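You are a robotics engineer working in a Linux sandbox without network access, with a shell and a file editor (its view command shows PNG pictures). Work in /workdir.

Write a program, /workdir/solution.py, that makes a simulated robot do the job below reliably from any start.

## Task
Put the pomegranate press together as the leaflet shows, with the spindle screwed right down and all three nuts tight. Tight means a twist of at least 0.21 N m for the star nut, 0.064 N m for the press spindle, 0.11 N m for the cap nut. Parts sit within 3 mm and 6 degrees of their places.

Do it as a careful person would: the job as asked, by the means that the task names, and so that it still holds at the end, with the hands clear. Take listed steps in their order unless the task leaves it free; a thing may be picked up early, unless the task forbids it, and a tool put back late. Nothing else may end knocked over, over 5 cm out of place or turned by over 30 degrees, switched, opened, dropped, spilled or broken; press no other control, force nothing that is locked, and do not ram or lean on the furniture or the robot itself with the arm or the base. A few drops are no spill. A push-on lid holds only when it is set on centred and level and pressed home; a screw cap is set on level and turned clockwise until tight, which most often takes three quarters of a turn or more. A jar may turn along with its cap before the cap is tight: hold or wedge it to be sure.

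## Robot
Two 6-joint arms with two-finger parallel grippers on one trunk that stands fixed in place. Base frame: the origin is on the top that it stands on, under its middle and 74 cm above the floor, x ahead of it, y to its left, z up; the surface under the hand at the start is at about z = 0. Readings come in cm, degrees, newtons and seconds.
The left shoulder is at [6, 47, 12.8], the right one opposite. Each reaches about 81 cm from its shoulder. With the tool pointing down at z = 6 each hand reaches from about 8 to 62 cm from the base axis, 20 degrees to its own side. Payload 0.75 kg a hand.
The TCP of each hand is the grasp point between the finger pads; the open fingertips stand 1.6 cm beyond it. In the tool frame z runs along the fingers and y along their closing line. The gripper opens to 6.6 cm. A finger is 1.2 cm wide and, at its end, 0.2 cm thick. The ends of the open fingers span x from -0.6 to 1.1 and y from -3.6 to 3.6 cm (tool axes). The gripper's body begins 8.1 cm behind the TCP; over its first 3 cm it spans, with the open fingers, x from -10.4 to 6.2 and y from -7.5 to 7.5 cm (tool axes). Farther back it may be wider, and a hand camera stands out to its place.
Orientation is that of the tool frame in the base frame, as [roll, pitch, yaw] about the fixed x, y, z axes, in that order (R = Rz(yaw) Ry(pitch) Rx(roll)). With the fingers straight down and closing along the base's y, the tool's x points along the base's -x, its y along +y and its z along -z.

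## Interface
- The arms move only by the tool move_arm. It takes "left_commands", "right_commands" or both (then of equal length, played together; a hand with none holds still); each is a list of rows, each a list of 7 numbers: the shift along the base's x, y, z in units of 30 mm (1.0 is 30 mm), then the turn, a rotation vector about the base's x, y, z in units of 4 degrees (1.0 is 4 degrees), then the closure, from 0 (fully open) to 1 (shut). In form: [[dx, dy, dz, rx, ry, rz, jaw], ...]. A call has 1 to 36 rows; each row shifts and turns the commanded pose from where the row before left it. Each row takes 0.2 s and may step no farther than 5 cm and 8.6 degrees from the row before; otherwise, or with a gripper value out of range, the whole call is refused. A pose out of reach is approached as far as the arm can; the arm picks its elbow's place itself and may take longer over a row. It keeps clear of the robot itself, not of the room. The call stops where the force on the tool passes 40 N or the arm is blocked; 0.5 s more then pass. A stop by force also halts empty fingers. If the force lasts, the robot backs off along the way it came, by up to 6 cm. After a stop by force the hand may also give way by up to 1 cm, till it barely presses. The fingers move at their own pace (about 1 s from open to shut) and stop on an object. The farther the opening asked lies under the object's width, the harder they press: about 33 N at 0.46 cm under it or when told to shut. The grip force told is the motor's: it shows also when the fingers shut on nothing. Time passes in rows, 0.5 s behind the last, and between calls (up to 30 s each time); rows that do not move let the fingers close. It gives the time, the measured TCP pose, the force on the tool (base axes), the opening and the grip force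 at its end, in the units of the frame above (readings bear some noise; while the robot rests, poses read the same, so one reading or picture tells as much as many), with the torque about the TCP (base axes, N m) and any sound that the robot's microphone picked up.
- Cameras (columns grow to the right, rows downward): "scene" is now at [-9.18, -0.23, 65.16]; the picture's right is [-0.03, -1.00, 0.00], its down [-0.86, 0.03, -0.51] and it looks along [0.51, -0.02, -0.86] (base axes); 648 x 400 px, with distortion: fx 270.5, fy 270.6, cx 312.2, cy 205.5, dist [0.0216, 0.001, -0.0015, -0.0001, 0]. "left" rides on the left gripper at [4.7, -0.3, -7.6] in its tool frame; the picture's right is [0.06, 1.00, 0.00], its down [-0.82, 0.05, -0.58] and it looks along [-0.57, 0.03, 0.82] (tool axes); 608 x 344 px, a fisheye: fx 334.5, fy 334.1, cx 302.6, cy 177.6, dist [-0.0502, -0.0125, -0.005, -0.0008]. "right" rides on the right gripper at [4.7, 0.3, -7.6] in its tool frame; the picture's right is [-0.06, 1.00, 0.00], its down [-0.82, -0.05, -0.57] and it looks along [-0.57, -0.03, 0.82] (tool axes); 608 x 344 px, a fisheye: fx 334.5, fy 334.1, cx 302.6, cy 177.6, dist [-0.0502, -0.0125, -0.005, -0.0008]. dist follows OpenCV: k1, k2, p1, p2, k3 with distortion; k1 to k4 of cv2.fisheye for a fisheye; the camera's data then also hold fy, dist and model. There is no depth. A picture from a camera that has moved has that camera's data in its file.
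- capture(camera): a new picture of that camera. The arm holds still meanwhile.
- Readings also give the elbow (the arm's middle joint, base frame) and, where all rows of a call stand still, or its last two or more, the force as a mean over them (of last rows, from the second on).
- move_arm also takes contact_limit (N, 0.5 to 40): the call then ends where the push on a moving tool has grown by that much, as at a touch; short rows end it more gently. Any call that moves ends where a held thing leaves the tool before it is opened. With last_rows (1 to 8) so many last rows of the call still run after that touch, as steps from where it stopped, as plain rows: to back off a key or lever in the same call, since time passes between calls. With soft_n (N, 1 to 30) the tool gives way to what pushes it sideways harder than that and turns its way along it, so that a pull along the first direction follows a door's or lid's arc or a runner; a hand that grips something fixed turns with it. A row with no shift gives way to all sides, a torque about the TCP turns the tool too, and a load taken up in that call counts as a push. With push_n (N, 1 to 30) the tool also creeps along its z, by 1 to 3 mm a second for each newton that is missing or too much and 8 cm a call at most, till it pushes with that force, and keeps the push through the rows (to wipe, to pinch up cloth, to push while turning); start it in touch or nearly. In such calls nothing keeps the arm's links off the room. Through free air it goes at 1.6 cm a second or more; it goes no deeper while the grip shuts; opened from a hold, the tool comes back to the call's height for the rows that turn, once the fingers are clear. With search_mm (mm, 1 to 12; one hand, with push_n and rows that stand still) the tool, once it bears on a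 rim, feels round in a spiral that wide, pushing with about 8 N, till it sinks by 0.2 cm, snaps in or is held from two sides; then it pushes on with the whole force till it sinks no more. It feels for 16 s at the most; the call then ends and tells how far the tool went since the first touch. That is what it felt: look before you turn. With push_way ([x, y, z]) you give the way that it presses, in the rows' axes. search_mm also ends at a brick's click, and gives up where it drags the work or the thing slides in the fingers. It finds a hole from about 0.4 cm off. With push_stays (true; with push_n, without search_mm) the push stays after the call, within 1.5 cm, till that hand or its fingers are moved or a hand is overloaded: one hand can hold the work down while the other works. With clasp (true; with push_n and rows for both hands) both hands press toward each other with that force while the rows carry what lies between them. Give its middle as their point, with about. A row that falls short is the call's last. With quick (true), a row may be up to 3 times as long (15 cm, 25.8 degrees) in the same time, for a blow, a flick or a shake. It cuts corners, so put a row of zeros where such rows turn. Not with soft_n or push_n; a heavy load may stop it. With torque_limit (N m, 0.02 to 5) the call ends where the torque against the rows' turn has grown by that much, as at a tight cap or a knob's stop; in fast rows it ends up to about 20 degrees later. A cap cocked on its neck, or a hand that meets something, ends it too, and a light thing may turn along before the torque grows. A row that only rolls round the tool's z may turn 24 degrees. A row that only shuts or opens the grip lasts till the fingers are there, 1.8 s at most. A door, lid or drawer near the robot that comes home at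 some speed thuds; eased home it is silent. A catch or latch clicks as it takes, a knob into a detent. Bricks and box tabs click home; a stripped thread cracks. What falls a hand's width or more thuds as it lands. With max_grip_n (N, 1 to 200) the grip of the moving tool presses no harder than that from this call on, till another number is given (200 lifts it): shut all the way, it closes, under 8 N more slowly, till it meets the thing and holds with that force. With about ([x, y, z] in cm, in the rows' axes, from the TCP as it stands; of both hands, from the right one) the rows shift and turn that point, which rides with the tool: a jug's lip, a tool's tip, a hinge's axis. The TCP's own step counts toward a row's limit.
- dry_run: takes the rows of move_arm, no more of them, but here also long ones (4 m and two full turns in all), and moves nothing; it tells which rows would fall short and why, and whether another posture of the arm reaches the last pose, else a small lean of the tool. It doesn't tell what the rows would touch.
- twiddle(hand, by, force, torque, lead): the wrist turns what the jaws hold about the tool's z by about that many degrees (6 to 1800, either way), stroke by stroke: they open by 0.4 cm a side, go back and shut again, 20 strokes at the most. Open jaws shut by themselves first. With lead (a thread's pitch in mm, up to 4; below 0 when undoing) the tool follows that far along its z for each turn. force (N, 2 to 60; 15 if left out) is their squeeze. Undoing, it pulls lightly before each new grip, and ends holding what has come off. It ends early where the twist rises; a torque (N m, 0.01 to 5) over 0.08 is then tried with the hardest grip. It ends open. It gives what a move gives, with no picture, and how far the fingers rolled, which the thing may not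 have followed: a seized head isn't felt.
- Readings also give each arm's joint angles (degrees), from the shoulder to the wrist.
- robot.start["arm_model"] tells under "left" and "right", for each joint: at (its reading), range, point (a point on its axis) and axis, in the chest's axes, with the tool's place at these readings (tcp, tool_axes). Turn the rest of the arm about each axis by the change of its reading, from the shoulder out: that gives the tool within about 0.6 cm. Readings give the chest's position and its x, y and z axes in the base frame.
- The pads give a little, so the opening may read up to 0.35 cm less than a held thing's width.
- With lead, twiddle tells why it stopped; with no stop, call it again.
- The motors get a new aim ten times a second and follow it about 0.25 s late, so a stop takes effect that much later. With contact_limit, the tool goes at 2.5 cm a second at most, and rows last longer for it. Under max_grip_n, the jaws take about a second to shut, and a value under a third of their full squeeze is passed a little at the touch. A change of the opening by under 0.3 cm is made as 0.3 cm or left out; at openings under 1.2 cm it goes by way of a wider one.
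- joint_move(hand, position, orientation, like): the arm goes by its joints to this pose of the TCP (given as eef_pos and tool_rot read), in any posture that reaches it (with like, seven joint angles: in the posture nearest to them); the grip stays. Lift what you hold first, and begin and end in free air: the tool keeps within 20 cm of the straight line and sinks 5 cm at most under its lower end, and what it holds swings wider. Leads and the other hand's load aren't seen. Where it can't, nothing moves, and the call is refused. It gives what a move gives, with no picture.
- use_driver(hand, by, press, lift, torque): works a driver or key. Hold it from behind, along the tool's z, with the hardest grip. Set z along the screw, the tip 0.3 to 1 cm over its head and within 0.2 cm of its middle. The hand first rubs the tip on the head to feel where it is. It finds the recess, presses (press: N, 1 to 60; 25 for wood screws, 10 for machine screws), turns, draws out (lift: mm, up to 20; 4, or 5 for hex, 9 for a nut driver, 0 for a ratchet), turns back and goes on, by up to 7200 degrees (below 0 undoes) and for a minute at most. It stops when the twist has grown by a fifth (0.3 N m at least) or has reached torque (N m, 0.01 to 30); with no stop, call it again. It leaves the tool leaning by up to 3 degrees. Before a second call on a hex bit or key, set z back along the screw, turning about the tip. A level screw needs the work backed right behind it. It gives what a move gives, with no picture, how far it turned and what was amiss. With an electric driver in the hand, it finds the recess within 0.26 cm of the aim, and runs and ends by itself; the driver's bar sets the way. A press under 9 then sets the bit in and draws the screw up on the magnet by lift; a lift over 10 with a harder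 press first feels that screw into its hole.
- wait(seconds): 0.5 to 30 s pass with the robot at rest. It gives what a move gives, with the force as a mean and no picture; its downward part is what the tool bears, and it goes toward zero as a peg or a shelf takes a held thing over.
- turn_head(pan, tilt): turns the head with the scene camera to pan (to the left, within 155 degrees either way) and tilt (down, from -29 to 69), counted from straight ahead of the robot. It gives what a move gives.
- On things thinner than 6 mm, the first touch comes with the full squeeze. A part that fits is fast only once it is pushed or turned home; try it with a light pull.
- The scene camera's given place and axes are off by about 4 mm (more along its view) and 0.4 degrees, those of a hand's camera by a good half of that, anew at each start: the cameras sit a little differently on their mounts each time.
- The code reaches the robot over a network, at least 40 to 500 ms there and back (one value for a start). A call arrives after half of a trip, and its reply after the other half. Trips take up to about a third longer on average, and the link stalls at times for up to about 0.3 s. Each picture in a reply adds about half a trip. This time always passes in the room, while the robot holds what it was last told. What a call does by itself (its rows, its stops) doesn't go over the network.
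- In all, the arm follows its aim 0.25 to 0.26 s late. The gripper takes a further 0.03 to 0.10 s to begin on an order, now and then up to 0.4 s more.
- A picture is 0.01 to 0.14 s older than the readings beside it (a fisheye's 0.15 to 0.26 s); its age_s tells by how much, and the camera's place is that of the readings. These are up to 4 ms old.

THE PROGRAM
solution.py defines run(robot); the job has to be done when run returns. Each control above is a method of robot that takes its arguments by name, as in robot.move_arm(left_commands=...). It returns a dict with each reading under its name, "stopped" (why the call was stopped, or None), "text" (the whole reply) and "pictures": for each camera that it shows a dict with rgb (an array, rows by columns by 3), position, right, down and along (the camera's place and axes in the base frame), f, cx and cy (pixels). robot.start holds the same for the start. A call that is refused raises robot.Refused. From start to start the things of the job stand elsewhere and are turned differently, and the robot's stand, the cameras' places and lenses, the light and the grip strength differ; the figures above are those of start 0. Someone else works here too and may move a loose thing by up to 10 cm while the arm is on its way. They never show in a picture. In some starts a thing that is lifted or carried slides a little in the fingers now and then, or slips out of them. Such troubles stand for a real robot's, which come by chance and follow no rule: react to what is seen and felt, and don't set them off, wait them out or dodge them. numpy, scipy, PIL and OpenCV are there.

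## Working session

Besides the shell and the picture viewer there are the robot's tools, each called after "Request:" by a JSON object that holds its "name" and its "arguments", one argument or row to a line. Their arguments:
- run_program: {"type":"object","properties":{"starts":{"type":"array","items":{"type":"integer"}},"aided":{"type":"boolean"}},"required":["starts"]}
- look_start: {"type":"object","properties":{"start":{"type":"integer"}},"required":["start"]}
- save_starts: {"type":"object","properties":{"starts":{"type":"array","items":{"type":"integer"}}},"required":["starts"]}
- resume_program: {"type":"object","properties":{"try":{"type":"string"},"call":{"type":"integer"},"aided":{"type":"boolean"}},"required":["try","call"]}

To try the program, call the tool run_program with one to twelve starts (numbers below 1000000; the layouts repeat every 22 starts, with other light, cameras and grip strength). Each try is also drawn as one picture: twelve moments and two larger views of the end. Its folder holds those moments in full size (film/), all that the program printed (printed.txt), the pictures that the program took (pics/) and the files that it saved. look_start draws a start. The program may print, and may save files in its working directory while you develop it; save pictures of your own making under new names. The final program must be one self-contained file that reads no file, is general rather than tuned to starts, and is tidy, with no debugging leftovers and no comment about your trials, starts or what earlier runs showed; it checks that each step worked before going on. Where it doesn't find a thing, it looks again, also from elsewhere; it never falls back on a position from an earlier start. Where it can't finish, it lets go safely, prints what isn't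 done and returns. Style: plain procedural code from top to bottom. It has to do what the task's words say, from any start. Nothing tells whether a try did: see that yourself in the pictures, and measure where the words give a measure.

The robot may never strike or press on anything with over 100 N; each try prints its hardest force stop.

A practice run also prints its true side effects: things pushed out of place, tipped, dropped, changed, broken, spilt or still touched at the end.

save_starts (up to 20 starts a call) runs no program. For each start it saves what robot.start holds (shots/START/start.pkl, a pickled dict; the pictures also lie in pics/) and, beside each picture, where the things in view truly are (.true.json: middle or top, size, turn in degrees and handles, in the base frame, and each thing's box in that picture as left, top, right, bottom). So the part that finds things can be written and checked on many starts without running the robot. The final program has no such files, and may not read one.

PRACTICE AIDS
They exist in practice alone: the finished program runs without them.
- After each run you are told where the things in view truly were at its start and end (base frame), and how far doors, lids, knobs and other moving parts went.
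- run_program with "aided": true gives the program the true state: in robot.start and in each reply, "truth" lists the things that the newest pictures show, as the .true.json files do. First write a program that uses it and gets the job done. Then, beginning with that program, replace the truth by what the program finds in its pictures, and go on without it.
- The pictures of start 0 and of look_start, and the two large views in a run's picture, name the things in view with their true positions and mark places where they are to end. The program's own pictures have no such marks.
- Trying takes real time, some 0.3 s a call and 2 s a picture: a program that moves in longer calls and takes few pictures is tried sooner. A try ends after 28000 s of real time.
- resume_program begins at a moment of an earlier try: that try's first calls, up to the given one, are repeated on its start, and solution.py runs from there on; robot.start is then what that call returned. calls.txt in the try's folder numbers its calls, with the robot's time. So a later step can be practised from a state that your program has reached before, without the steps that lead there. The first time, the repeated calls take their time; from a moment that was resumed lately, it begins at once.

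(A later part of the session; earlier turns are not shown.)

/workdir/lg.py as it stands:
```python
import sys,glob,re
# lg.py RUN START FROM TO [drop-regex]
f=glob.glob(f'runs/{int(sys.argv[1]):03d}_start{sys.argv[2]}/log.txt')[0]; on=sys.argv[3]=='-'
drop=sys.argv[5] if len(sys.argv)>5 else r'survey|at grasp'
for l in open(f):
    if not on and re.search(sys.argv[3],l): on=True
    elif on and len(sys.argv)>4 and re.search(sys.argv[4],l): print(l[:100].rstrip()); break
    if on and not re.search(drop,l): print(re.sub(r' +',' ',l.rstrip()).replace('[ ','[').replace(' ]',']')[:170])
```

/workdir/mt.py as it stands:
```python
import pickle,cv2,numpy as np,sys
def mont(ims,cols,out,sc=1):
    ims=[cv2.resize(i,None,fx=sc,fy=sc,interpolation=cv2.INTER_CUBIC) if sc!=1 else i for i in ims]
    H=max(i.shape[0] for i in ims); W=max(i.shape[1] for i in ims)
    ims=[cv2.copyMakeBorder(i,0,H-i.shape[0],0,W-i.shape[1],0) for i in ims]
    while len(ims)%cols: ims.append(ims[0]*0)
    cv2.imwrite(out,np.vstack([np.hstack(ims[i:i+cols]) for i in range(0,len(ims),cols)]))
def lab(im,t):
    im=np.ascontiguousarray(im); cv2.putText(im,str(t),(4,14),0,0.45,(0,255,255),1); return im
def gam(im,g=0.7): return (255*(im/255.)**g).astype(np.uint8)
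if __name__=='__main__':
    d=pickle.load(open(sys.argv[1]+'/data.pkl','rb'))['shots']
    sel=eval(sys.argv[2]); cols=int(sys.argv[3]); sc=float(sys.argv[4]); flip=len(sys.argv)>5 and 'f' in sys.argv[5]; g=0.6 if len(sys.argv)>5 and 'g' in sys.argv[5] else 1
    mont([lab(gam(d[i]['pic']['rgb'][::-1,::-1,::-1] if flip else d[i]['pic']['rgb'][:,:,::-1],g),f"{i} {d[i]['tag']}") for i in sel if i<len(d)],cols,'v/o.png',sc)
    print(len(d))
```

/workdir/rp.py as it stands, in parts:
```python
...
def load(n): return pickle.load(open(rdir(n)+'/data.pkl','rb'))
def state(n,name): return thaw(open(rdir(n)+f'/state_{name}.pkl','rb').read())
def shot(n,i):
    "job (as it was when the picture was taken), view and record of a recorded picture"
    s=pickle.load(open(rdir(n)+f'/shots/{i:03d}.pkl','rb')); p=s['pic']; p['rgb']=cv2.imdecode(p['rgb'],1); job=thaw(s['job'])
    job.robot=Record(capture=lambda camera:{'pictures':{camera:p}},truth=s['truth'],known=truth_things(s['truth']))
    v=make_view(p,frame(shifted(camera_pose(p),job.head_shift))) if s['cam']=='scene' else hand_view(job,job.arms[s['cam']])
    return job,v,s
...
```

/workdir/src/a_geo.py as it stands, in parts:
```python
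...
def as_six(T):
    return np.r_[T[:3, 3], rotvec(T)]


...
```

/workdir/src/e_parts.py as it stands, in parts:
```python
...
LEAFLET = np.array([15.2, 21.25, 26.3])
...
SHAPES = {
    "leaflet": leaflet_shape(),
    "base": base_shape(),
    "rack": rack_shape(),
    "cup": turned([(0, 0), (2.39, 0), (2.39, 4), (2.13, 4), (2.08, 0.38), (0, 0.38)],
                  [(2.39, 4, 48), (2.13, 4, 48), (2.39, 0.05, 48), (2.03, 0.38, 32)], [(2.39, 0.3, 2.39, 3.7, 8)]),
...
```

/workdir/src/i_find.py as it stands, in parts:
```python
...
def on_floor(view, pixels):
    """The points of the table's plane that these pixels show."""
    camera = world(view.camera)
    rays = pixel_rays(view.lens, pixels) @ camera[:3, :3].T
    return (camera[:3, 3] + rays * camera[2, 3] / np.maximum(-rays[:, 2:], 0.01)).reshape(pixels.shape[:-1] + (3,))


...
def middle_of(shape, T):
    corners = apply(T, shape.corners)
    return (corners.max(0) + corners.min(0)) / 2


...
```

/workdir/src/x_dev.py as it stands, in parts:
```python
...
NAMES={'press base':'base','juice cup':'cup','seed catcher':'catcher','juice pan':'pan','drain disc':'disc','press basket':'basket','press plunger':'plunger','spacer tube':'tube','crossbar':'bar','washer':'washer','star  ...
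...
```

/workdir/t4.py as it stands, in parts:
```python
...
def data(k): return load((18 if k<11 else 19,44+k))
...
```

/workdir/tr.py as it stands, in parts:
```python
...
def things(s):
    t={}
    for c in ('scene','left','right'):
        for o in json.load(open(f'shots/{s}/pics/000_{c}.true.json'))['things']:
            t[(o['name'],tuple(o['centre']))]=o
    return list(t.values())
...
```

```bash
cd /workdir; cat ghost.py both.sh st.py; cat build.py; cat src/f_room.py
```

```text
import sys,time,io,contextlib,traceback
exec(open('rp.py').read())
import t4
def upd(arm): arm.hand.T=hand_pose(arm)
ROWS=[0]
def follow(job,arm,path,free=True,**o): arm.q=np.array(path[-1]); upd(arm); ROWS[0]+=len(path)+8; return True
def set_gap(job,arm,gap,force=200): arm.jaw=1-gap/6.6; arm.gap=gap if gap else 3.0; ROWS[0]+=10
def relax(job,arm): ROWS[0]+=5
def regain_aim(job,arm): pass
def roll(job,arm,d,rate=23,**o): arm.q[5]+=d; upd(arm); return 'torque_limit' not in o
def hand_view(job,arm): ROWS[0]+=10
def look_past_load(*a): pass
def measure_held(*a): return .5
def measure_base(*a): return .5
def close_on(job,arm,thing,spec,force): arm.jaw=1; arm.gap=spec.width; ROWS[0]+=10
def follow_base(*a): return .5
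def measure_loose(*a): ROWS[0]+=10
def measure_seated(job,arm,thing,*a): return .5,flat(*thing.seat,yaw_of(thing.T))
def calibrate_mount(*a): pass
def calibrate_arm(job,arm,*a): arm.calibrated=True
def tighten(*a): return 1
SP=pickle.load(open('v/spindles.pkl','rb'))
for k in (12,16): SP[k]=SP[k]@pose((0,0,4.1))@pose(R=rot((180,0,0)))@pose((0,0,-4.1))
def look_round(job): [park(job,a) for a in job.arms.values()]
def truly(*a): return ''
def debug_truth(*a): pass
def mark(*a): pass
for k in eval(sys.argv[1]) if __name__=='__main__' else []:
    job=thaw(open(f'v/job{k}.pkl','rb').read()); T=t4.truth_all(k); sh=(T['base']-job.things['base'].T)[:3,3]*(1,1,0); job.reply={h+n:[0,0,0] for h in ('left','right') for n in('_force','_ft_torque','_finger_force')}; job.reply['stopped']=None
    for n,th in job.things.items():
        if n=='spindle':
            th.T=shifted(SP[k],-sh); th.seen=True
        if not th.seen:
            c=[X for m,X in T.items() if m.split()[0]==th.kind]; o=job.things['star 1'].T
            th.T=shifted(flat(*max(c,key=lambda X:norm((X-o)[:3,3]))[:2,3]),-sh); th.seen=True
    map_clutter(job,t4.views(k)[0])
    job.arms['right'].calibrated=True; out=[]; ROWS[0]=0; t0=time.time()
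    for a in job.arms.values(): a.aim_known=True
    for n in STEPS:
        th=job.cur=job.things[n]; f=io.StringIO(); err=''
        with contextlib.redirect_stdout(f):
            st=frozen(job)
            try: fit_part(job,th)
            except Trouble as e:
                open(f'v/g{k}_{n}.pkl','wb').write(st); open(f'v/g{k}_{n}_end.pkl','wb').write(frozen(job))
                err=f'!!{e} [{traceback.extract_tb(e.__traceback__)[-2].name}]'; th.T=flat(*th.spec.seats[th.number]); th.parent=job.things['base']; th.done=True
                for a in job.arms.values(): a.load=None; a.q=motor_angles(a,tool_pose((27,54*np.sign(SHOULDER[a.side][1]),27),0)); upd(a)
        L=f.getvalue().split('\n'); g=[l.split()[1] for l in L if l.startswith('  grasp')]; h=[l.split()[1][0]+l.split()[2]+l.split()[3][:4] for l in L if l.startswith('  handover')]
        if h or err or min(map(float,g+['9']))<1: out.append(f"{n} {' '.join(g+h)} {err}")
        if 'dragged' in f.getvalue(): out.append('DRAG')
    print(k,round(time.time()-t0),ROWS[0]//5,out,flush=True)
(OMP_NUM_THREADS=1 python $1 'range(0,11)' $2 > v/a.txt 2>&1 & OMP_NUM_THREADS=1 python $1 'range(11,22)' $2 > v/b.txt 2>&1; wait); cat v/a.txt v/b.txt
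import glob,re,collections,sys
import numpy as np
np.set_printoptions(precision=2,suppress=True,linewidth=200)
D=collections.defaultdict(list); num=lambda s:[float(a) for a in re.findall(r'-?\d+\.?\d*(?:e-?\d+)?',s)]
for f in sorted(glob.glob(f'/workdir/runs/{sys.argv[1]}*/log.txt')):
    dn=e=tr=None
    for l in open(f):
        if l.startswith('   down'): dn=num(l)
        if l.startswith('  est-true'): e=num(l)
        if l.startswith('  seated') and '| true' in l: tr=num(l.split('| true')[1])
        if l.startswith('=='):
            n=l.split()[1]
            if dn and e and tr: D[n].append([*dn[3:5],*e[:3],tr[0]-round(tr[0]/6.8)*6.8,tr[1]-round(tr[1]/8.4)*8.4,dn[2]-dn[0]])
            dn=e=tr=None
for n,v in D.items():
    v=np.array(v); h=lambda a:np.percentile(np.hypot(*a.T),[50,90,100])
    print(f'{n:8s}',len(v),'miss',h(v[:,:2]),'est',h(v[:,2:4]),'estz',np.percentile(v[:,4],[0,50,100]),'final',h(v[:,5:7]),'mean',v[:,5:7].mean(0),'over',np.percentile(v[:,7],[0,100]))
import sys,re,glob
def body(final):
    out=[]
    for f in sorted(glob.glob('/workdir/src/[a-w]_*.py')):
        s=open(f).read()
        s=re.sub(r'^from [a-z]_\w+ import \*\n','',s,flags=re.M)
        if 'a_geo' not in f: s=re.sub(r'^from scipy.*\n','',s,flags=re.M)
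        if final: s=re.sub(r'^.*#DBG\n','',s,flags=re.M)
        out.append(s.strip('\n'))
    return '\n\n\n'.join(out)+'\n'
if __name__=='__main__':
    if sys.argv[1]=='final': s=body(True)
    else: s=body(False)+'\n'+open('/workdir/src/x_tail.py').read()+'\n'+(open(sys.argv[1]).read() if sys.argv[1]!='dev' else '')
    open('/workdir/solution.py','w').write(s); compile(s,'solution.py','exec')
from c_arm import *
from d_fit import *
from e_parts import *
# ---------------------------------------------------------------- keeping clear of things

ROBOT_POSTS = [(0, 0, 6.5, 4), (-2, 0, 5, 70), (6, 47, 11.3, 15), (6, -47, 11.3, 15), (6, 47, 8, 18), (6, -47, 8, 18),
               (-8, 47, 10, 8), (-8, -47, 10, 8)]
WALL = 74.0
CRUISE = 8.0


def lattice(x, y, z, step):
    axes = [np.linspace(a, b, int(np.ceil(abs(b - a) / step)) + 1) for a, b in (x, y, z)]
    return np.stack(np.meshgrid(*axes), -1).reshape(-1, 3)


def balls(points, radius):
    """Rows of x, y, z, the reach sideways and the reach downward."""
    return np.c_[points, np.full((len(points), 2), radius)]


HAND_BODY = np.vstack([balls(lattice((-2, 2), (-6.5, 6.5), (-10.5, -9.1), 1.7), 1.1),
                       balls(lattice((-9, -3), (-1, 1), (-14, -10.9), 2.0), 1.5),
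                       balls(lattice((3.6, 5.4), (-0.5, 0.5), (-9, -7.4), 1.0), 1.1),
                       balls(lattice((0, 0), (0, 0), (-21, -13), 2.7), 4.0)])
FINGER = balls(np.vstack([lattice((0.02 - 0.36 * back, 0.95 + 0.2 * back), (0.12, 0.12 + 0.43 * min(back, 7)),
                                  (1.55 - back, 1.55 - back), 0.5 + 0.15 * back)
                          for back in (0, 0.6, 1.3, 2.1, 3, 4, 5.2, 6.5, 8)]), 0.15)


def hand_balls(gap):
    finger = FINGER + (0, gap / 2, 0, 0, 0)
    return np.vstack([HAND_BODY, finger, finger * (1, -1, 1, 1, 1)])


def link_balls(side, q):
    upper, fore, _ = arm_links(side, q)
    return balls(np.r_[apply(upper, np.outer([12, 18, 24, 30.6], UP)), apply(fore, np.outer([6, 12, 18, 24, 30], UP))], 3.6)


def posts_of(thing):
    """Upright cylinders (x, y, radius, top) that enclose the thing."""
    T = world(thing)
    if tilt_of(T) < 20:
        return [(*apply(T, (x, y, top))[:2], radius, T[2, 3] + top) for x, y, radius, top in thing.shape.posts]
    return [(x, y, max(r0, r1), z + max(r0, r1)) for _, _, r0, z0, r1, z1 in thing.shape.skins if z1 > z0
            for x, y, z in apply(T, np.outer(np.linspace(z0 + 0.3, z1 - 0.3, int(z1 - z0) + 2), UP))]


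def with_parts(job, holder):
    return [holder] + [thing for thing in job.things.values() if thing.parent is holder]


def in_hand(arm):
    return inv(arm.hand.T) @ world(arm.load)


def load_balls(arm):
    shape, held = arm.load.shape, in_hand(arm)
    if tilt_of(world(arm.load)) > 20:
        return balls(apply(held, shape.corners), 0.3)
    return np.array([(*apply(held, (x, y, 0)), radius, 0.1) for x, y, radius, _ in shape.posts])


def surroundings(job, arm, ignore=(), gap=None, load=True):
    """What the arm has to keep clear of, and the hand with whatever it carries."""
    carried = [other.load for other in job.arms.values()]
    posts = ROBOT_POSTS + [post for thing in job.things.values() if thing.seen
                           and not any(thing is other for other in [*ignore, *carried]) for post in posts_of(thing)]
    other = job.arms["left" if arm.side == "right" else "right"]
    hand = hand_balls(arm.gap if gap is None else gap)
    if load and arm.load is not None:
        hand = np.r_[hand, load_balls(arm)]
    return Record(posts=np.array(posts + job.clutter), leaflet=job.things["leaflet"], hand=hand, side=arm.side,
                  other=np.r_[link_balls(other.side, other.q), balls(apply(hand_pose(other), np.outer([-2, -9, -16], UP)), 8)])


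def clearance(room, T, floor=-9.0):
    """The least distance between the arm, with its tool at T, and its surroundings or a floor at this height."""
    q = inverse(room.side, T)
    if q is None:
        return -9.0
    moving = np.r_[np.c_[apply(T, room.hand[:, :3]), room.hand[:, 3:]], link_balls(room.side, q)[4:]]
    x, y, z, radius, drop = moving.T
    low = z - drop
    posts = room.posts[room.posts[:, 3] > low.min() - 6]
    posts = posts[norm(posts[:, :2] - T[:2, 3]) - posts[:, 2] < norm(moving[:, :2] - T[:2, 3]).max() + 8]
    gaps = np.maximum(np.hypot(x[:, None] - posts[:, 0], y[:, None] - posts[:, 1]) - posts[:, 2] - radius[:, None],
                      low[:, None] - posts[:, 3])
    deep, aside, _ = apply(inv(room.leaflet.T), moving[:, :3]).T
    leaflet = np.max([0.5 * z - 0.866 * deep, np.abs(aside) - LEAFLET[1], z - LEAFLET[2]], axis=0) - radius
    coarse = moving[radius > 1]
    arms = norm(coarse[:, None, :3] - room.other[:, :3]) - coarse[:, 3:4] - room.other[:, 3] - 2
    return float(min(gaps.min(initial=10.0), leaflet.min(), (WALL - x - radius).min(), low.min() - floor,
                     low[drop > 1].min() - 0.5, arms.min()))


def joint_path(a, b):
    steps = max(np.abs(b - a) / (3, 3, 3, 6, 5, 6.5))
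    return list(np.linspace(a, b, int(np.ceil(steps)) + 1)[1:])


def line_path(arm, start, goal, step=1.0):
    """Motor angles along a straight line of the tool, or None where the arm can't follow it."""
    turn = rotvec(goal @ inv(start))
    count = max(1, int(np.ceil(max(norm(goal[:3, 3] - start[:3, 3]) / step, norm(turn) / 4))))
    path = [motor_angles(arm, pose(start[:3, 3] + (goal - start)[:3, 3] * t, rot(turn * t) @ start[:3, :3]))
            for t in np.arange(1, count + 1) / count]
    if any(q is None for q in path) or not within_limits(path[-1]) or np.abs(np.diff(path, axis=0)).max(initial=0) > 40:
        return None
    return path


def is_free(arm, room, path, margin):
    order = sorted(range(len(path)), key=lambda k: k % 4)
    return all(clearance(room, true_pose(arm, path[k]), CRUISE - margin) > margin for k in order)


def ways_out(arm, room, T, margin):
    """Short paths from T up into free air, each a list of motor angles that begins at T."""
    first = motor_angles(arm, T)
    inward = unit((SHOULDER[arm.side] - T[:3, 3]) * (1, 1, 0))
    ways = [[first]] if is_free(arm, room, [first], margin) else []
    usual = [(0, direction) for direction in (UP, -T[:3, 2], unit(UP + 0.5 * inward), unit(UP + 1.5 * inward))]
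    for lift, direction in usual + [(lift, unit((*xy, 1.2))) for lift in (3, 9) for xy in circle(1, 6)]:
        if lift and len(ways) > 2:
            break
        way, least, kept = [first], clearance(room, T), -6
        for distance in np.arange(1.5, 27, 1.5):
            step = shifted(T, UP * min(distance, lift) + direction * max(distance - lift, 0))
            q = motor_angles(arm, step)
            room_left = clearance(room, step) if within_limits(q, -1.5) else -9
            if room_left < min(margin, least - 0.15):
                break
            way, least = way + [q], max(least, room_left)
            if distance >= kept + 6 and is_free(arm, room, [q], margin):
                ways.append(way)
                kept = distance
    return sorted(ways, key=len)


def plan(arm, room, goal, margin=1.8):
    """Motor angles that take the tool to the goal without touching anything, or None."""
    if not within_limits(motor_angles(arm, goal)):
        return None
    outs, ins = ways_out(arm, room, hand_pose(arm), margin), ways_out(arm, room, goal, margin)
    pairs = sorted(((a, b) for a in outs for b in ins), key=lambda pair: len(pair[0]) + len(pair[1]))
    for out, back in pairs[:30] + pairs[30::3]:
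        middle = joint_path(out[-1], back[-1])
        if is_free(arm, room, middle, margin):
            return out[1:] + middle + back[-2::-1]
    for out, back in pairs[::-7][:8]:
        for shoulder, elbow, pitch in ((-15, 85, 105), (-30, 90, 100), (0, 70, 90)):
            high = [np.array([q[0], shoulder, elbow, 0, pitch, q[5]]) for q in (out[-1], back[-1])]
            middle = joint_path(out[-1], high[0]) + joint_path(*high) + joint_path(high[1], back[-1])
            if is_free(arm, room, middle, margin):
                return out[1:] + middle + back[-2::-1]
    return None
```

```bash
cd /workdir; cat > q7.py <<'E'
import glob,re,collections,sys
import numpy as np
np.set_printoptions(precision=2,suppress=True,linewidth=200)
STEPS = ["cup", "catcher", "pan", "disc", "basket", "plunger", "tube 1", "tube 2", "bar", "washer 1", "washer 2","star 1", "star 2", "spindle", "grip", "cap"]
D=collections.defaultdict(lambda:collections.defaultdict(list))
for pre in sys.argv[1:]:
  for f in sorted(glob.glob(f'/workdir/runs/{pre}*/log.txt')):
    cur=[]
    for l in open(f):
        if l.startswith('=='):
            n=l.split()[1]
            if not any(x.startswith('Trouble') for x in cur):
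                lk=[x.split() for x in cur if x.startswith('  look')]
                for i,x in enumerate(lk[-3:]): D[n]['look%d'%i].append(float(x[1])); D[n]['col%d'%i].append(float(x[2]))
                for x in cur:
                    if x.startswith('  gap'): D[n]['gap'].append(float(x.split()[1]))
                    if x.startswith('  seated'):
                        m=[float(a) for a in re.findall(r'(\d\.\d\d)@',x)]
                        if m: D[n]['seated'].append(max(m))
                    if x.startswith('  line up'): D[n]['held'].append(float(x.split()[2])); D[n]['base'].append(float(x.split()[3]))
            cur=[]
        else: cur.append(l)
for n,d in D.items():
    print(f'{n:8s}',*[f"{k} {np.percentile(d[k],[0,50] if k!='gap' else [0,50,100])}" for k in ('look0','col0','look1','look2','gap','held','base','seated') if d[k]])
E
python q7.py 019 021 023
```

```text
cup      look0 [0.36 0.41] col0 [0.46 0.76] look1 [0.3  0.37] look2 [0.28 0.33] gap [4.62 4.73 4.8 ] held [0.32 0.36] base [0.4  0.46] seated [0.28 0.43]
catcher  look0 [0.34 0.54] col0 [0.55 0.94] look1 [0.31 0.46] look2 [0.3  0.42] gap [5.16 5.27 5.33] held [0.36 0.43] base [0.38 0.45] seated [0.44 0.53]
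pan      look0 [0.23 0.38] col0 [0.69 0.8 ] look1 [0.25 0.39] look2 [0.3  0.36] gap [0.23 0.29 0.36] held [0.25 0.33] base [0.31 0.44] seated [0.37 0.43]
disc     look0 [0.43 0.47] col0 [0.33 0.82] look1 [0.34 0.42] look2 [0.34 0.39] gap [5.34 5.37 5.4 ] held [0.27 0.36] base [0.37 0.45] seated [0.32 0.42]
basket   look0 [0.22 0.34] col0 [0.25 0.48] look1 [0.27 0.37] look2 [0.24 0.34] gap [0.19 0.32 0.35] held [0.2  0.44] base [0.34 0.43] seated [0.34 0.47]
plunger  look0 [0.28 0.42] col0 [0.69 0.81] look1 [0.31 0.42] look2 [0.32 0.41] gap [1.43 1.46 1.49] held [0.28 0.4 ] base [0.3  0.45] seated [0.19 0.23]
tube     look0 [0.23 0.38] col0 [0.9 0.9] look1 [0.16 0.3 ] look2 [0.18 0.29] gap [1.42 1.46 1.53] held [0.25 0.37] base [0.29 0.46] seated [0.33 0.46]
bar      look0 [0.42 0.48] col0 [0.37 0.92] look1 [0.44 0.5 ] look2 [0.43 0.51] gap [3.14 3.17 3.19] held [0.51 0.56] base [0.39 0.48] seated [0.46 0.48]
washer   look0 [0.33 0.42] col0 [0.74 0.8 ] look1 [0.33 0.4 ] look2 [0.34 0.43] gap [1.38 1.44 1.5 ] held [0.3 0.4] base [0.28 0.42] seated [0.12 0.46]
star     look0 [0.29 0.44] col0 [0.63 0.9 ] look1 [0.35 0.45] look2 [0.25 0.4 ] gap [2.99 3.   3.02] held [0.4  0.51] base [0.21 0.37] seated [0.32 0.43]
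stood    look0 [0.25 0.25] col0 [0.75 0.75] look1 [0.22 0.22] look2 [0.22 0.22] gap [2.43 2.43 2.43] held [0.32 0.32] base [0.4 0.4]
spindle  look0 [0.26 0.29] col0 [0.48 0.54] look1 [0.24 0.28] look2 [0.23 0.27] gap [2.43 2.46 2.5 ] held [0.21 0.28] base [0.26 0.33] seated [0.31 0.4 ]
grip     look0 [0.25 0.42] col0 [0.89 0.94] look1 [0.27 0.35] look2 [0.29 0.32] gap [5.54 5.57 5.6 ] held [0.34 0.38] base [0.26 0.38] seated [0.39 0.43]
cap      look0 [0.32 0.42] col0 [0.89 0.92] look1 [0.31 0.34] look2 [0.29 0.34] gap [1.94 2.05 2.07] held [0.36 0.39] base [0.28 0.3 ] seated [0.28 0.34]
```

```bash
cd /workdir; python lg.py 023 100 '== plunger' '== tube 1' | cut -c1-220; grep -n '!!' runs/023_start100/log.txt | cut -c1-250
```

```text
== plunger call 286 shot 63 t=612.7
 dragged [32.95 -10.69 -85.66] 0.13 [35.93 -10.97 -103.45] 1.5293232179697256
Trouble: the base is not where it was drawn.
 dragged [30.56 -10.36 -108.61] 0.16 [32.54 -12.39 -124.7] -1.0917358302358764
Trouble: the base is not where it was drawn.
 grasp 2.55
 look 0.5 0.9 [-0.18 -0.06 -0.02] 0
 look 0.42 0.9 [-0.02 -0.03 0.03] 0
 look 0.37 0.9 [-0.01 -0.03 -0.03] 0
 gap 1.44 33.1
 line up 0.36 0.5 [0.34 -0.02 0.45 0.06 -0.26 -0.04]
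 est-true (mid) [-0.02 0. 0.06] tilt 0.1 0.0 yaw
 down 11.68 0.13 12.18 [-0.03 -0.16] [-0.3, -0.6, 0.4]
 down 11.68 0.22 12.02 [-0.08 -0.12] [3.4, 3.7, 3.0]
 down 10.98 0 11.34 [-0.02 -0.13] [8.7, 10.5, 4.3]
 down 10.08 0.16 10.37 [-0.01 -0.11] [-2.2, -2.5, -2.2]
 down 8.48 0 8.96 [-0.1 -0.14] [7.4, 8.9, 4.0]
 down 8.48 0.22 8.89 [-0.11 -0.17] [0.6, 0.7, 2.2]
 down 6.88 0 7.44 [-0.11 -0.15] [6.7, 9.1, 3.4]
 down 6.88 0.22 7.34 [-0.06 -0.1] [-2.9, -4.1, 0.6]
 down 6.88 0.35 7.41 [-0.06 -0.07] [0.3, -0.7, 1.7]
 down 6.88 0.55 7.43 [-0.08 -0.08] [-1.7, -1.8, 1.0]
 line up 0.35 0.4 [0.34 -0.01 0.49 0.36 0.68 -0.25]
 est-true (mid) [0.03 -0.02 -0.01] tilt 0.8 1.0 yaw
 down 11.68 0.13 11.84 [-0.02 -0.04] [-6.7, -9.1, -7.5]
 down 10.98 0 11.22 [0.01 -0.04] [8.3, 10.1, 5.9]
 down 10.08 0.16 10.36 [-0.05 -0.09] [-4.3, -7.2, -5.1]
 down 8.48 0 8.83 [-0. -0.1] [7.9, 9.3, 3.9]
 down 6.88 0 7.22 [-0.1 -0.11] [7.1, 9.0, 3.1]
 down 5.28 0 5.61 [-0.06 -0.08] [6.4, 8.8, 2.9]
 down 3.68 0 4.21 [-0.09 -0.06] [1.0, 0.3, 2.7]
 down 3.68 0.22 3.95 [-0.03 0.02] [-7.1, -10.8, -3.3]
 down 2.08 0 2.58 [-0.06 -0.03] [6.1, 6.5, 1.1]
 down 2.08 0.22 2.44 [0.02 0.04] [-6.5, -9.0, 0.8]
 down 0.48 0 0.94 [-0.06 -0.04] [6.3, 6.8, 1.8]
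 down 0.48 0.22 0.93 [-0.01 -0.01] [-1.0, -1.6, 2.9]
 down 0.48 0.35 0.93 [0.04 -0.] [-9.1, -10.4, -2.0]
 down -0.3 0 0.24 [-0.08 -0.07] [5.9, 6.5, 0.8]
 seated 0.44@0.03 0.35@0.06 0.26@0.74 [-0.07 -0.02] | true [-6.93 -0.06 6.65] tilt 0 yaw -173 base [33.8 -11.8 -128.]
== tube 1 call 378 shot 77 t=891.5
264:  !! 713 move_arm stopped in row 27 (right hand): the force on the tool passed its limit at 49 N (the readings are from after the stop); the commanded pose is now the measured one []
265:  !! 715 move_arm stopped in row 4 (right hand): the force on the tool passed its limit at 49 N (the readings are from after the stop); the commanded pose is now the measured one []
266:  !! 717 move_arm stopped in row 4 (right hand): the force on the tool passed its limit at 53 N (the readings are from after the stop); the commanded pose is now the measured one []
```

```bash
cd /workdir; sed -n 235,300p runs/023_start100/log.txt | cut -c1-200; grep -n '^==' runs/023_start100/log.txt; grep -h dragged runs/0*/log.txt; ls runs/023_start100/fits | sed -n 60,72p
```

```text
   down 0.6 0.13 0.78 [-0.1  -0.05] [-2.0, -3.0, 1.1]
  seated 0.43@0.83 0.43@0.84 0.34@0.85 [0.04 0.05] | true [ 6.75 -0.03 18.5 ] tilt 0 yaw 151 base [  33.8  -11.8 -128. ]
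  seated 0.44@0.86 0.44@0.87 0.36@0.88 [0.06 0.13] | true [ 6.75 -0.03 18.5 ] tilt 0 yaw 151 base [  33.8  -11.8 -128. ]
  seated 0.49@0.83 0.49@0.83 0.39@0.83 [0.06 0.12] | true [ 6.75 -0.03 18.5 ] tilt 0 yaw 151 base [  33.8  -11.8 -128. ]
   stroke 150 2.8 0.07 [2.1, 0.2, 0.0] 5.3
   stroke 149 2.76 0.08 [4.9, 3.2, 0.0] 6.8
   stroke 149 2.8 0.06 [1.8, -2.1, -0.9] 7.1
   stroke 149 2.82 0.03 [3.1, -0.2, -1.1] 5.3
   stroke 149 3.02 0.03 [0.8, -0.8, 0.6] 5.4
   stroke 149 3.04 0.03 [1.8, -1.0, 0.4] 6.4
   stroke 149 3.06 0.01 [2.5, -1.4, -0.5] 5.7
   stroke -42 3.02 -0.04 [0.4, 1.5, 1.4] 5.0
  seated 0.43@0.11 0.43@0.12 0.34@0.14 [0.07 0.13] | true [ 6.69  0.05 17.7 ] tilt 0 yaw 152 base [  33.8  -11.8 -128. ]
  seated 0.45@0.07 0.46@0.07 0.13@0.34 [0.03 0.11] | true [ 6.69  0.05 17.7 ] tilt 0 yaw 152 base [  33.8  -11.8 -128. ]
   tighten 0.31 [0.19 0.23 0.29 0.31 0.33] 2.96 [0.5, 0.7, 12.4] 33.2
  seated 0.41@0.06 0.42@0.07 0.33@0.08 [0.06 0.11] | true [ 6.69  0.05 17.7 ] tilt 0 yaw 140 base [  33.8  -11.8 -128. ]
== star 2 call 694 shot 124 t=1552.1
  grasp -9
  handover right 0.12 (1.13, array([  9.5, -12. ]))
  look 0.09 0.35 [-1.07 -3.43  0.  ] -16
Trouble: the spindle is not where it was seen.
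  survey {'cap': 0.58, 'grip': 0.69} ['spindle']
  sweep ['spindle'] {'spindle': 0.15}
  survey {'cap': 0.59, 'grip': 0.69} []
  grasp -9
  handover right 2.2 (1.13, array([ 12.  , -16.33]))
  look 0.04 0.12 [-1.58 -2.71  0.  ] -4
Trouble: the spindle is not where it was seen.
  survey {'cap': 0.59, 'grip': 0.69} ['spindle']
  !! 713 move_arm stopped in row 27 (right hand): the force on the tool passed its limit at 49 N (the readings are from after the stop); the commanded pose is now the measured one []
  !! 715 move_arm stopped in row 4 (right hand): the force on the tool passed its limit at 49 N (the readings are from after the stop); the commanded pose is now the measured one []
  !! 717 move_arm stopped in row 4 (right hand): the force on the tool passed its limit at 53 N (the readings are from after the stop); the commanded pose is now the measured one []
  sweep ['spindle'] {'spindle': 0.16}
  survey {'cap': 0.59, 'grip': 0.69} []
  grasp -9
  handover right 2.2 (1.13, array([ 12.  , -16.33]))
  look 0.24 0.59 [0.17 0.12 0.03] -81
  look 0.22 0.47 [ 0.02 -0.03  0.  ] -84
  look 0.2 0.38 [-0.02  0.02 -0.02] -2
  at grasp [ 0.05  0.18 -0.02] [ 0.14  0.06  0.12  0.05 -0.1  -0.08]
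  gap 1.08 33.0
  look 0.21 0.46 [-0.8  -1.84 -0.01] 5
  look 0.16 0.42 [-0.44  0.39 -0.01] -2
  look 0.15 0.27 [-0.28  0.2   0.03] -1
  at grasp [ 0.15  0.29 -0.08] [-0.01 -0.15  0.13  0.15  0.12 -0.05]
  gap 2.26 33.3
  line up 0.15 0.25 [ 0.34 -0.34  0.88 -0.99 -0.25  3.6 ]
  est-true (mid) [ 0.47 -0.44 -1.97] tilt 0.8 4.0 yaw 
   down 3.0 0.13 2.87 [ 0.08 -0.04] [-0.8, 0.6, 0.6]
   down 1.2 0 1.62 [ 0.11 -0.04] [2.2, 9.2, 4.0]
  seated 0.15@-0.08 0.32@0.97 0.33@0.97 [-0.06 -0.04] | true [-0.09 -0.04 14.8 ] tilt 0 yaw -44 base [  33.8  -11.8 -128. ]
  seated 0.22@0.58 0.38@1.12 0.38@1.16 [ 0.11 -0.13] | true [-0.09 -0.04 14.8 ] tilt 0 yaw -44 base [  33.8  -11.8 -128. ]
  seated 0.29@0.76 0.39@0.96 0.39@0.96 [ 0.07 -0.01] | true [-0.09 -0.04 14.8 ] tilt 0 yaw -44 base [  33.8  -11.8 -128. ]
   stroke 149 2.5 0.01 [2.0, 1.7, 0.3] 7.1
   stroke 149 2.5 0.05 [1.0, 1.9, 0.2] 7.1
   stroke 149 2.52 0.01 [0.9, -0.1, -0.5] 3.8
   stroke 149 2.5 0.04 [1.3, 0.3, -0.3] 6.8
   stroke 149 2.5 0.04 [0.5, -0.8, -0.1] 6.7
   stroke 149 2.52 -0.0 [2.5, 2.9, -0.2] 3.7
   stroke 149 2.5 0.04 [2.3, 1.0, 0.2] 6.7
   stroke -85 2.58 -0.08 [-0.8, -0.1, 2.5] 6.1
  seated 0.34@-0.04 0.34@0.10 0.20@0.82 [0.06 0.  ] | true [ 0.05 -0.06 13.8 ] tilt 0 yaw -36 base [  33.9  -11.8 -128. ]
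  seated 0.36@-0.08 0.36@-0.07 0.13@0.69 [ 0.06 -0.03] | true [ 0.05 -0.06 13.8 ] tilt 0 yaw -36 base [  33.9  -11.8 -128. ]
   tighten 0.21 [0.13 0.09 0.13 0.41] 2.48 [1.7, 1.5, 4.5] 32.8
  seated 0.34@-0.15 0.34@-0.01 0.20@0.61 [0.04 0.02] | true [ 0.05 -0.06 13.8 ] tilt 0 yaw -45 base [  33.9  -11.8 -128. ]
== spindle call 845 shot 147 t=1896.5
4:== ready call 34 shot 11 t=82.4
16:== cup call 69 shot 17 t=149.1
29:== catcher call 99 shot 23 t=208.8
57:== pan call 182 shot 43 t=394.4
70:== disc call 211 shot 49 t=447.0
83:== basket call 242 shot 55 t=511.9
102:== plunger call 286 shot 63 t=612.7
144:== tube 1 call 378 shot 77 t=891.5
164:== tube 2 call 414 shot 83 t=970.6
179:== bar call 445 shot 90 t=1036.7
190:== washer 1 call 473 shot 96 t=1092.0
201:== washer 2 call 495 shot 102 t=1137.5
226:== star 1 call 595 shot 113 t=1346.1
251:== star 2 call 694 shot 124 t=1552.1
300:== spindle call 845 shot 147 t=1896.5
321:== grip call 896 shot 157 t=2016.0
345:== cap call 991 shot 168 t=2213.0
  dragged [ 39.29 -16.18 -91.89] 0.36 [ 40.85 -16.52 -95.92] -0.012740793910261061
  dragged [  30.28  -10.31 -103.83] 0.27 [  31.53   -9.73 -110.59] 0.3058769893616855
  dragged [  30.52  -11.04 -111.11] 0.33 [  31.23  -10.83 -114.65] -0.6904912724569527
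  dragged [ 32.95 -10.69 -85.66] 0.13 [  35.93  -10.97 -103.45] 1.5293232179697256
  dragged [  30.56  -10.36 -108.61] 0.16 [  32.54  -12.39 -124.7 ] -1.0917358302358764
  dragged [ 33.56 -10.87 -79.17] 0.44 [ 34.87 -10.88 -86.97] 0.016276949423428277
  dragged [ 32.88 -10.7  -87.1 ] 0.41 [ 34.25 -11.29 -92.71] -0.2893526944892173
  dragged [  31.48  -10.6  -104.33] 0.33 [  32.36   -9.68 -110.02] 0.7829537776837228
  dragged [  32.19  -12.02 -110.53] 0.38 [  31.78  -11.77 -111.45] -1.23476352757379
  dragged [ 32.05  -9.85 -83.74] 0.31 [ 33.67  -8.67 -92.51] 1.5854473517034364
  dragged [ 31.51 -10.75 -93.43] 0.36 [  33.08  -10.17 -100.93] 0.4393331523847763
  dragged [  32.14  -11.37 -101.12] 0.36 [  32.97  -10.94 -103.48] -0.15569334926674827
  dragged [ 38.9  -15.95 -95.5 ] 0.43 [  40.49  -16.37 -100.12] 0.13625085840436668
  dragged [ 39.36 -17.31 -99.86] 0.4 [  40.21  -16.64 -101.88] -0.13398989324976895
068.jpg
070.jpg
071.jpg
072.jpg
073.jpg
074.jpg
075.jpg
076.jpg
077.jpg
078.jpg
079.jpg
080.jpg
081.jpg
```

```bash
cd /workdir; python fm.py 023,100 '[64,65,66,67,68,69]' 3 0.6; cat fm.py
```

```text
import sys,cv2,glob
from mt import mont
a=sys.argv[1].split(',');run=glob.glob(f'runs/{int(a[0]):03d}_start'+(a[1] if len(a)>1 else '*'))[0]; sel=eval(sys.argv[2]); cols=int(sys.argv[3]) if len(sys.argv)>3 else 2; sc=float(sys.argv[4]) if len(sys.argv)>4 else .75
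ims=[cv2.imread(f'{run}/fits/{i:03d}.jpg') for i in sel]; ims=[i for i in ims if i is not None]
mont([cv2.resize(i,None,fx=sc,fy=sc,interpolation=cv2.INTER_AREA) for i in ims],cols,'v/o.png')[ WARN:0@0.012] global loadsave.cpp:275 findDecoder imread_('runs/023_start100/fits/066.jpg'): can't open/read file: check file path/integrity
[ WARN:0@0.016] global loadsave.cpp:275 findDecoder imread_('runs/023_start100/fits/069.jpg'): can't open/read file: check file path/integrity
```

```bash
cd /workdir; cat rp.py; cat > z11.py <<'E'
exec(open('rp.py').read())
L=pickle.load(open('runs/023_start100/data.pkl','rb'))['log']
for i in range(708,722):
    n,kw,r=L[i-1]
    print(i,n,len(kw.get('right_commands',[])),r.get('right_eef_pos'),r.get('right_tool_rot'),r.get('right_force'),r.get('right_joint angles'),r.get('right_elbow'),(r.get('stopped') or '')[:30])
E
python z11.py; grep -l dragged runs/0*/log.txt; sed -n 1,60p src/e_parts.py | grep -n -i -A14 'base'| head -50
```

```text
import sys,pickle,glob
exec(open('/workdir/build.py').read().split("if __name__")[0])
exec(body(False)); exec(open('/workdir/src/x_tail.py').read())
def rdir(n): return glob.glob(f'/workdir/runs/{n:03d}_*' if isinstance(n,int) else f'/workdir/runs/{n[0]:03d}_start{n[1]}')[0]
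def load(n): return pickle.load(open(rdir(n)+'/data.pkl','rb'))
def state(n,name): return thaw(open(rdir(n)+f'/state_{name}.pkl','rb').read())
def shot(n,i):
    "job (as it was when the picture was taken), view and record of a recorded picture"
    s=pickle.load(open(rdir(n)+f'/shots/{i:03d}.pkl','rb')); p=s['pic']; p['rgb']=cv2.imdecode(p['rgb'],1); job=thaw(s['job'])
    job.robot=Record(capture=lambda camera:{'pictures':{camera:p}},truth=s['truth'],known=truth_things(s['truth']))
    v=make_view(p,frame(shifted(camera_pose(p),job.head_shift))) if s['cam']=='scene' else hand_view(job,job.arms[s['cam']])
    return job,v,s
from mt import mont
def over(view,bodies,solids=(),sc=1.5,crop=False,tag=''):
    im=cv2.resize((255*(view.rgb[:,:,::-1]/255.)**.75).astype(np.uint8),None,fx=sc,fy=sc,interpolation=cv2.INTER_CUBIC); P=[]
    for b in bodies:
        e=visible_edges(view,b,list(bodies)+list(solids))
        if not len(e.index): continue
        find_edges(e,2); w=edge_errors(e,1.0)[2]; P.append((e.pixels+.5)*sc-.5)
        for p,ww in zip(P[-1],w): cv2.circle(im,tuple(np.round(p*16).astype(int)),16,(0,255,0) if ww>.15 else (255,0,255),-1,cv2.LINE_AA,4)
    if crop and P:
        P=np.vstack(P); a=np.maximum(P.min(0)-25,0).astype(int); b=(P.max(0)+25).astype(int); im=im[a[1]:b[1],a[0]:b[0]]
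    im=im[::-1,::-1].copy() if view.lens.fisheye else im
    cv2.putText(im,str(tag),(4,16),0,.6,(0,255,255),1); return im
def dimfit(sights,P,Sg,reaches=(4,3,2,2,1.5)):
    "bodies with .make(P) are rebuilt; frames with sigma are free"
    keys=list(Sg); P0=dict(P); free=[]
    for view,bodies,_ in sights:
        for f in chain(view.camera)+[g for b in bodies for g in chain(b)]:
            if f.sigma.any() and not any(f is g for g in free): free.append(f)
    allb={id(b):b for _,bs,os_ in sights for b in bs+os_ if hasattr(b,'make')}
    sigma=np.r_[np.maximum(np.concatenate([f.sigma for f in free]),1e-5),[Sg[k] for k in keys]]
    for reach in reaches:
      for tol in reach*np.array([.6,.4]):
        made={}
        for b in allb.values():
            if b.make not in made: made[b.make]=[b.make(P)]+[b.make({**P,k:P[k]+.01}) for k in keys]
            b.shape=made[b.make][0]
        H=np.diag(sigma**-2.); pull=H@np.r_[np.concatenate([as_six(inv(f.prior)@f.T) for f in free]),[P[k]-P0[k] for k in keys]]
        for view,bodies,others in sights:
            for b in bodies:
                e=visible_edges(view,b,bodies+others)
                if not len(e.index): continue
                find_edges(e,reach); placed,err,w,g=edge_errors(e,tol); J=edge_jacobian(e,placed,g,free); K=np.zeros((len(err),len(keys)))
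                if hasattr(b,'make'):
                    T=world(b); eye=apply(inv(T),world(view.camera)[:3,3])
                    for j,sh in enumerate(made[b.make][1:]): K[:,j]=(((edges_seen_from(sh,eye)[0][e.index]-e.points)@T[:3,:3].T)*g).sum(1)/.01
                J=np.c_[J,K]; W=J.T*w/tol**2; H+=W@J; pull+=W@err
        st=np.linalg.solve(H,-pull)
        for i,f in enumerate(free): f.T=f.T@from_six(st[6*i:6*i+6])
        for j,k in enumerate(keys): P[k]+=st[6*len(free)+j]
    sd=np.sqrt(np.diag(np.linalg.inv(H)))[6*len(free):]
    print({k:f'{P[k]:.3f}~{s:.3f}' for k,s in zip(keys,sd)})
search=_search
708 move_arm 26 [65.08, -35.65, 7.77] [149.0, -3.7, 88.8] [0.1, -0.2, 0.7] [12.1, 33.4, 0.0, 75.4, -5.6, 40.3, 107.5] [27.01, -42.49, 34.61] 
709 capture 0 None None None None None 
710 move_arm 26 [27.74, -53.36, 27.05] [177.5, 1.9, 160.1] [-0.8, 0.3, -2.9] [-18.4, -25.8, 0.0, 107.0, 2.4, 96.9, 1.7] [-1.3, -44.6, 42.39] 
711 turn_head 0 [27.74, -53.37, 27.07] [177.5, 1.9, 160.1] [-1.1, 1.0, -3.3] [-18.4, -25.8, 0.0, 106.9, 2.4, 96.9, 1.7] [-1.3, -44.6, 42.39] 
712 capture 0 None None None None None 
713 move_arm 32 [57.33, -40.29, 20.71] [178.1, -2.0, -178.3] [1.9, 1.5, 6.9] [6.6, 39.2, 0.0, 34.6, 2.1, 108.0, 5.6] [29.41, -44.31, 32.31] stopped in row 27 (right hand)
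714 joint_move 0 [57.26, -40.35, 20.76] [178.1, -2.0, -178.0] [-13.0, -1.9, -5.9] [6.6, 39.1, 0.0, 34.7, 2.2, 108.1, 5.2] [29.41, -44.31, 32.31] 
715 move_arm 8 [57.26, -40.09, 20.82] [178.3, -2.3, -179.4] [6.5, 1.0, 8.0] [6.9, 39.8, 0.0, 33.3, 2.1, 109.1, 6.9] [29.61, -44.1, 31.99] stopped in row 4 (right hand):
716 joint_move 0 [57.24, -40.1, 20.86] [178.3, -2.3, -179.3] [-11.3, -1.4, -4.6] [6.9, 39.7, 0.0, 33.4, 2.0, 109.0, 6.9] [29.58, -44.11, 32.09] 
717 move_arm 8 [57.27, -39.79, 20.91] [178.5, -2.5, 179.1] [6.2, 0.6, 8.3] [7.3, 40.3, 0.0, 32.2, 1.9, 109.8, 8.8] [29.82, -44.0, 31.79] stopped in row 4 (right hand):
718 joint_move 0 [57.24, -39.81, 21.01] [178.4, -2.4, 179.1] [-6.5, -0.5, -2.0] [7.3, 40.2, 0.0, 32.2, 2.0, 109.8, 8.8] [29.7, -44.0, 31.89] 
719 move_arm 8 [53.24, -31.73, 17.31] [178.1, -13.5, -164.6] [-8.5, -3.0, -2.3] [17.0, 43.3, 0.0, 34.8, 2.5, 115.3, 2.6] [29.79, -39.7, 30.62] 
720 capture 0 None None None None None 
721 move_arm 29 [27.9, -53.49, 27.04] [177.7, 1.7, 160.2] [2.3, -0.4, 1.8] [-18.5, -25.3, 0.0, 106.6, 2.3, 96.9, 1.6] [-0.99, -44.6, 42.5] 
runs/021_start73/log.txt
runs/021_start81/log.txt
runs/023_start100/log.txt
runs/023_start101/log.txt
runs/023_start103/log.txt
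runs/023_start106/log.txt
runs/023_start95/log.txt
40:def base_shape():
41-    shape = turned([(3.4, 1.4), (2.5, 2.2), (2.5, 5.2), (3.2, 6.1), (3.2, 6.2), (0, 6.2)], [(3.2, 6.2, 48)])
42-    outline = rounded([(8.96, 5.1), (-8.96, 5.1), (-8.96, -3.98), (-3.58, -11.91), (3.58, -11.91), (8.96, -3.98)], 2.0)
43-    add_hull(shape, [(*xy, z) for xy in outline * 0.985 for z in (0, 1.28)])
44-    add_loop(shape, outline, 1.345)
45-    add_ring(shape, 2.6, 1.7, CUP_RING)
46-    shape.posts += [(0, -7.5, 5, 1.7)] + [(x, y, 5, 1.4) for x in (-4.6, 4.6) for y in (-3, 1.2)]
47-    for x in RODS:
48-        add_lathe(shape, [(1.3, 1.4), (1, 2.4), (1, 6.2), (0.39, 6.2), (0.39, 18.8), (0.27, ROD_TOP), (0, ROD_TOP)], (x, 0))
49-        add_ring(shape, 1, 6.21, (x, 0), 20)
50-        add_ring(shape, 0.27, ROD_TOP, (x, 0), 10)
51-        add_side(shape, 1, 2.7, 1, 6, (x, 0), 6)
52-        add_side(shape, 0.395, 6.5, 0.395, 17.2, (x, 0), 24)
53-        add_side(shape, 0.4, 17.5, 0.4, 18.7, (x, 0), 6)
54-        shape.posts += [(x, 0, 1, 6.2), (x, 0, 0.4, ROD_TOP)]
```

```bash
cd /workdir; cat > z11.py <<'E'
exec(open('rp.py').read())
job=state((23,100),'star 2')
for n in ('leaflet','rack','base'): print(n,as_six(job.things[n].T))
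print(job.edge,LEAFLET)
ims=[]
for i in range(124,131):
    j,v,s=shot((23,100),i); print(i,s['cam'],s['call'],[(o['name'],o['centre'],o['yaw']) for o in s['truth'] or [] if o['name'] not in NAMES and o['centre'][0]>50])
    if s['cam']=='scene' and not ims: ims.append(cv2.resize(v.rgb[:,:,::-1],None,fx=1.6,fy=1.6))
    print(as_six(j.things['leaflet'].T))
cv2.imwrite('v/o.png',ims[0])
E
python z11.py
```

```text
leaflet [48.7   9.21  0.03  0.13 -0.02 -1.99]
rack [ 41.61 -36.2    0.01   0.02   0.02 -89.38]
base [  33.47  -12.2     0.06    0.4    -0.34 -128.61]
-52.50000000000021 [15.2  21.25 26.3 ]
124 right 694 []
[48.7   9.21  0.03  0.13 -0.02 -1.99]
125 right 698 []
[48.7   9.21  0.03  0.13 -0.02 -1.99]
126 scene 701 []
[48.7   9.21  0.03  0.13 -0.02 -1.99]
127 right 703 []
[48.7   9.21  0.03  0.13 -0.02 -1.99]
128 scene 706 []
[48.7   9.21  0.03  0.13 -0.02 -1.99]
129 right 709 []
[48.7   9.21  0.03  0.13 -0.02 -1.99]
130 scene 712 []
[48.7   9.21  0.03  0.13 -0.02 -1.99][ WARN:0@0.306] global loadsave.cpp:1063 imwrite_ Unsupported depth image for selected encoder is fallbacked to CV_8U.
```

View /workdir/v/o.png

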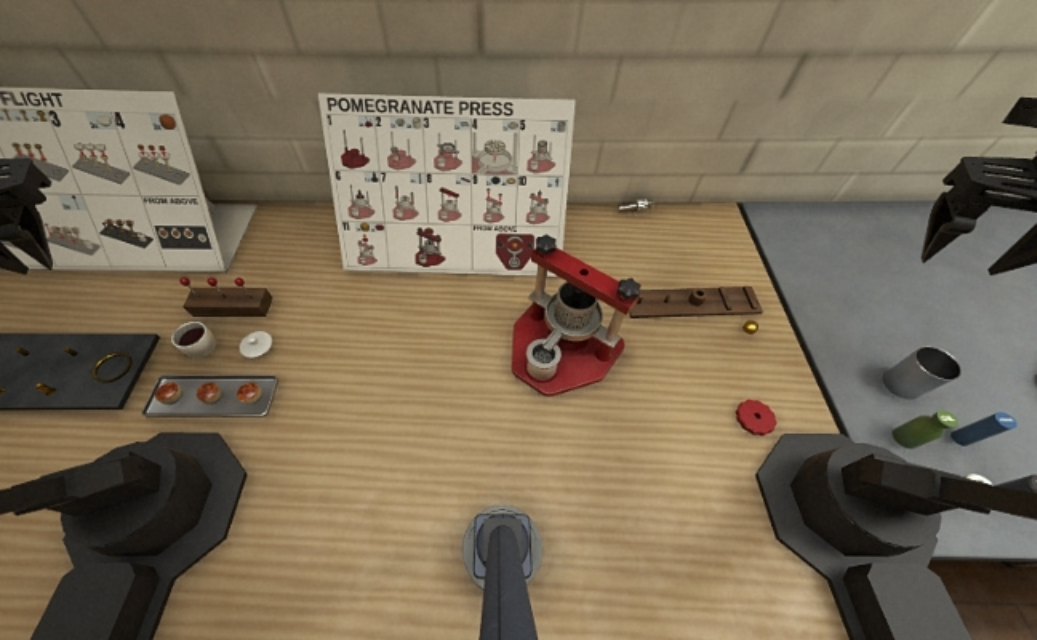

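```bash
cd /workdir; cat > z11.py <<'E'
exec(open('rp.py').read())
last=None
for i in range(0,131):
    s=pickle.load(open(f'runs/023_start100/shots/{i:03d}.pkl','rb'))
    for o in s['truth'] or []:
        if o['name']=='press spindle':
            c=(o['centre'],o['yaw'],o['tilt'])
            if c!=last: print(i,s['call'],c)
            last=c; li=i
    if i in (63,70,77,83,90,96,102,113): print('   ',i,'last seen',li)
j,v,s=shot((23,100),126)
print(on_floor(v,np.array([[400,127.],[450,126.],[170,128.]])))
print(as_six(state((23,100),'ready').things['spindle'].T),state((23,100),'ready').things['spindle'].seen, middle_of(SHAPES['spindle'],state((23,100),'ready').things['spindle'].T))
E
python z11.py
```

```text
0 6 ([44.6, -34.9, 2.1], 152.0, 90)
    63 last seen 63
    70 last seen 70
73 330 ([67.1, -29.2, 1.3], -167.0, 90)
    77 last seen 77
    83 last seen 83
    90 last seen 90
    96 last seen 96
    102 last seen 102
    113 last seen 113
[[ 68.87 -31.37   0.  ]
 [ 69.23 -49.     0.  ]
 [ 68.14  49.62   0.  ]]
[ 43.12 -31.71   1.3   55.26  77.14 -55.27] True [ 44.54 -35.54   1.3 ]
```

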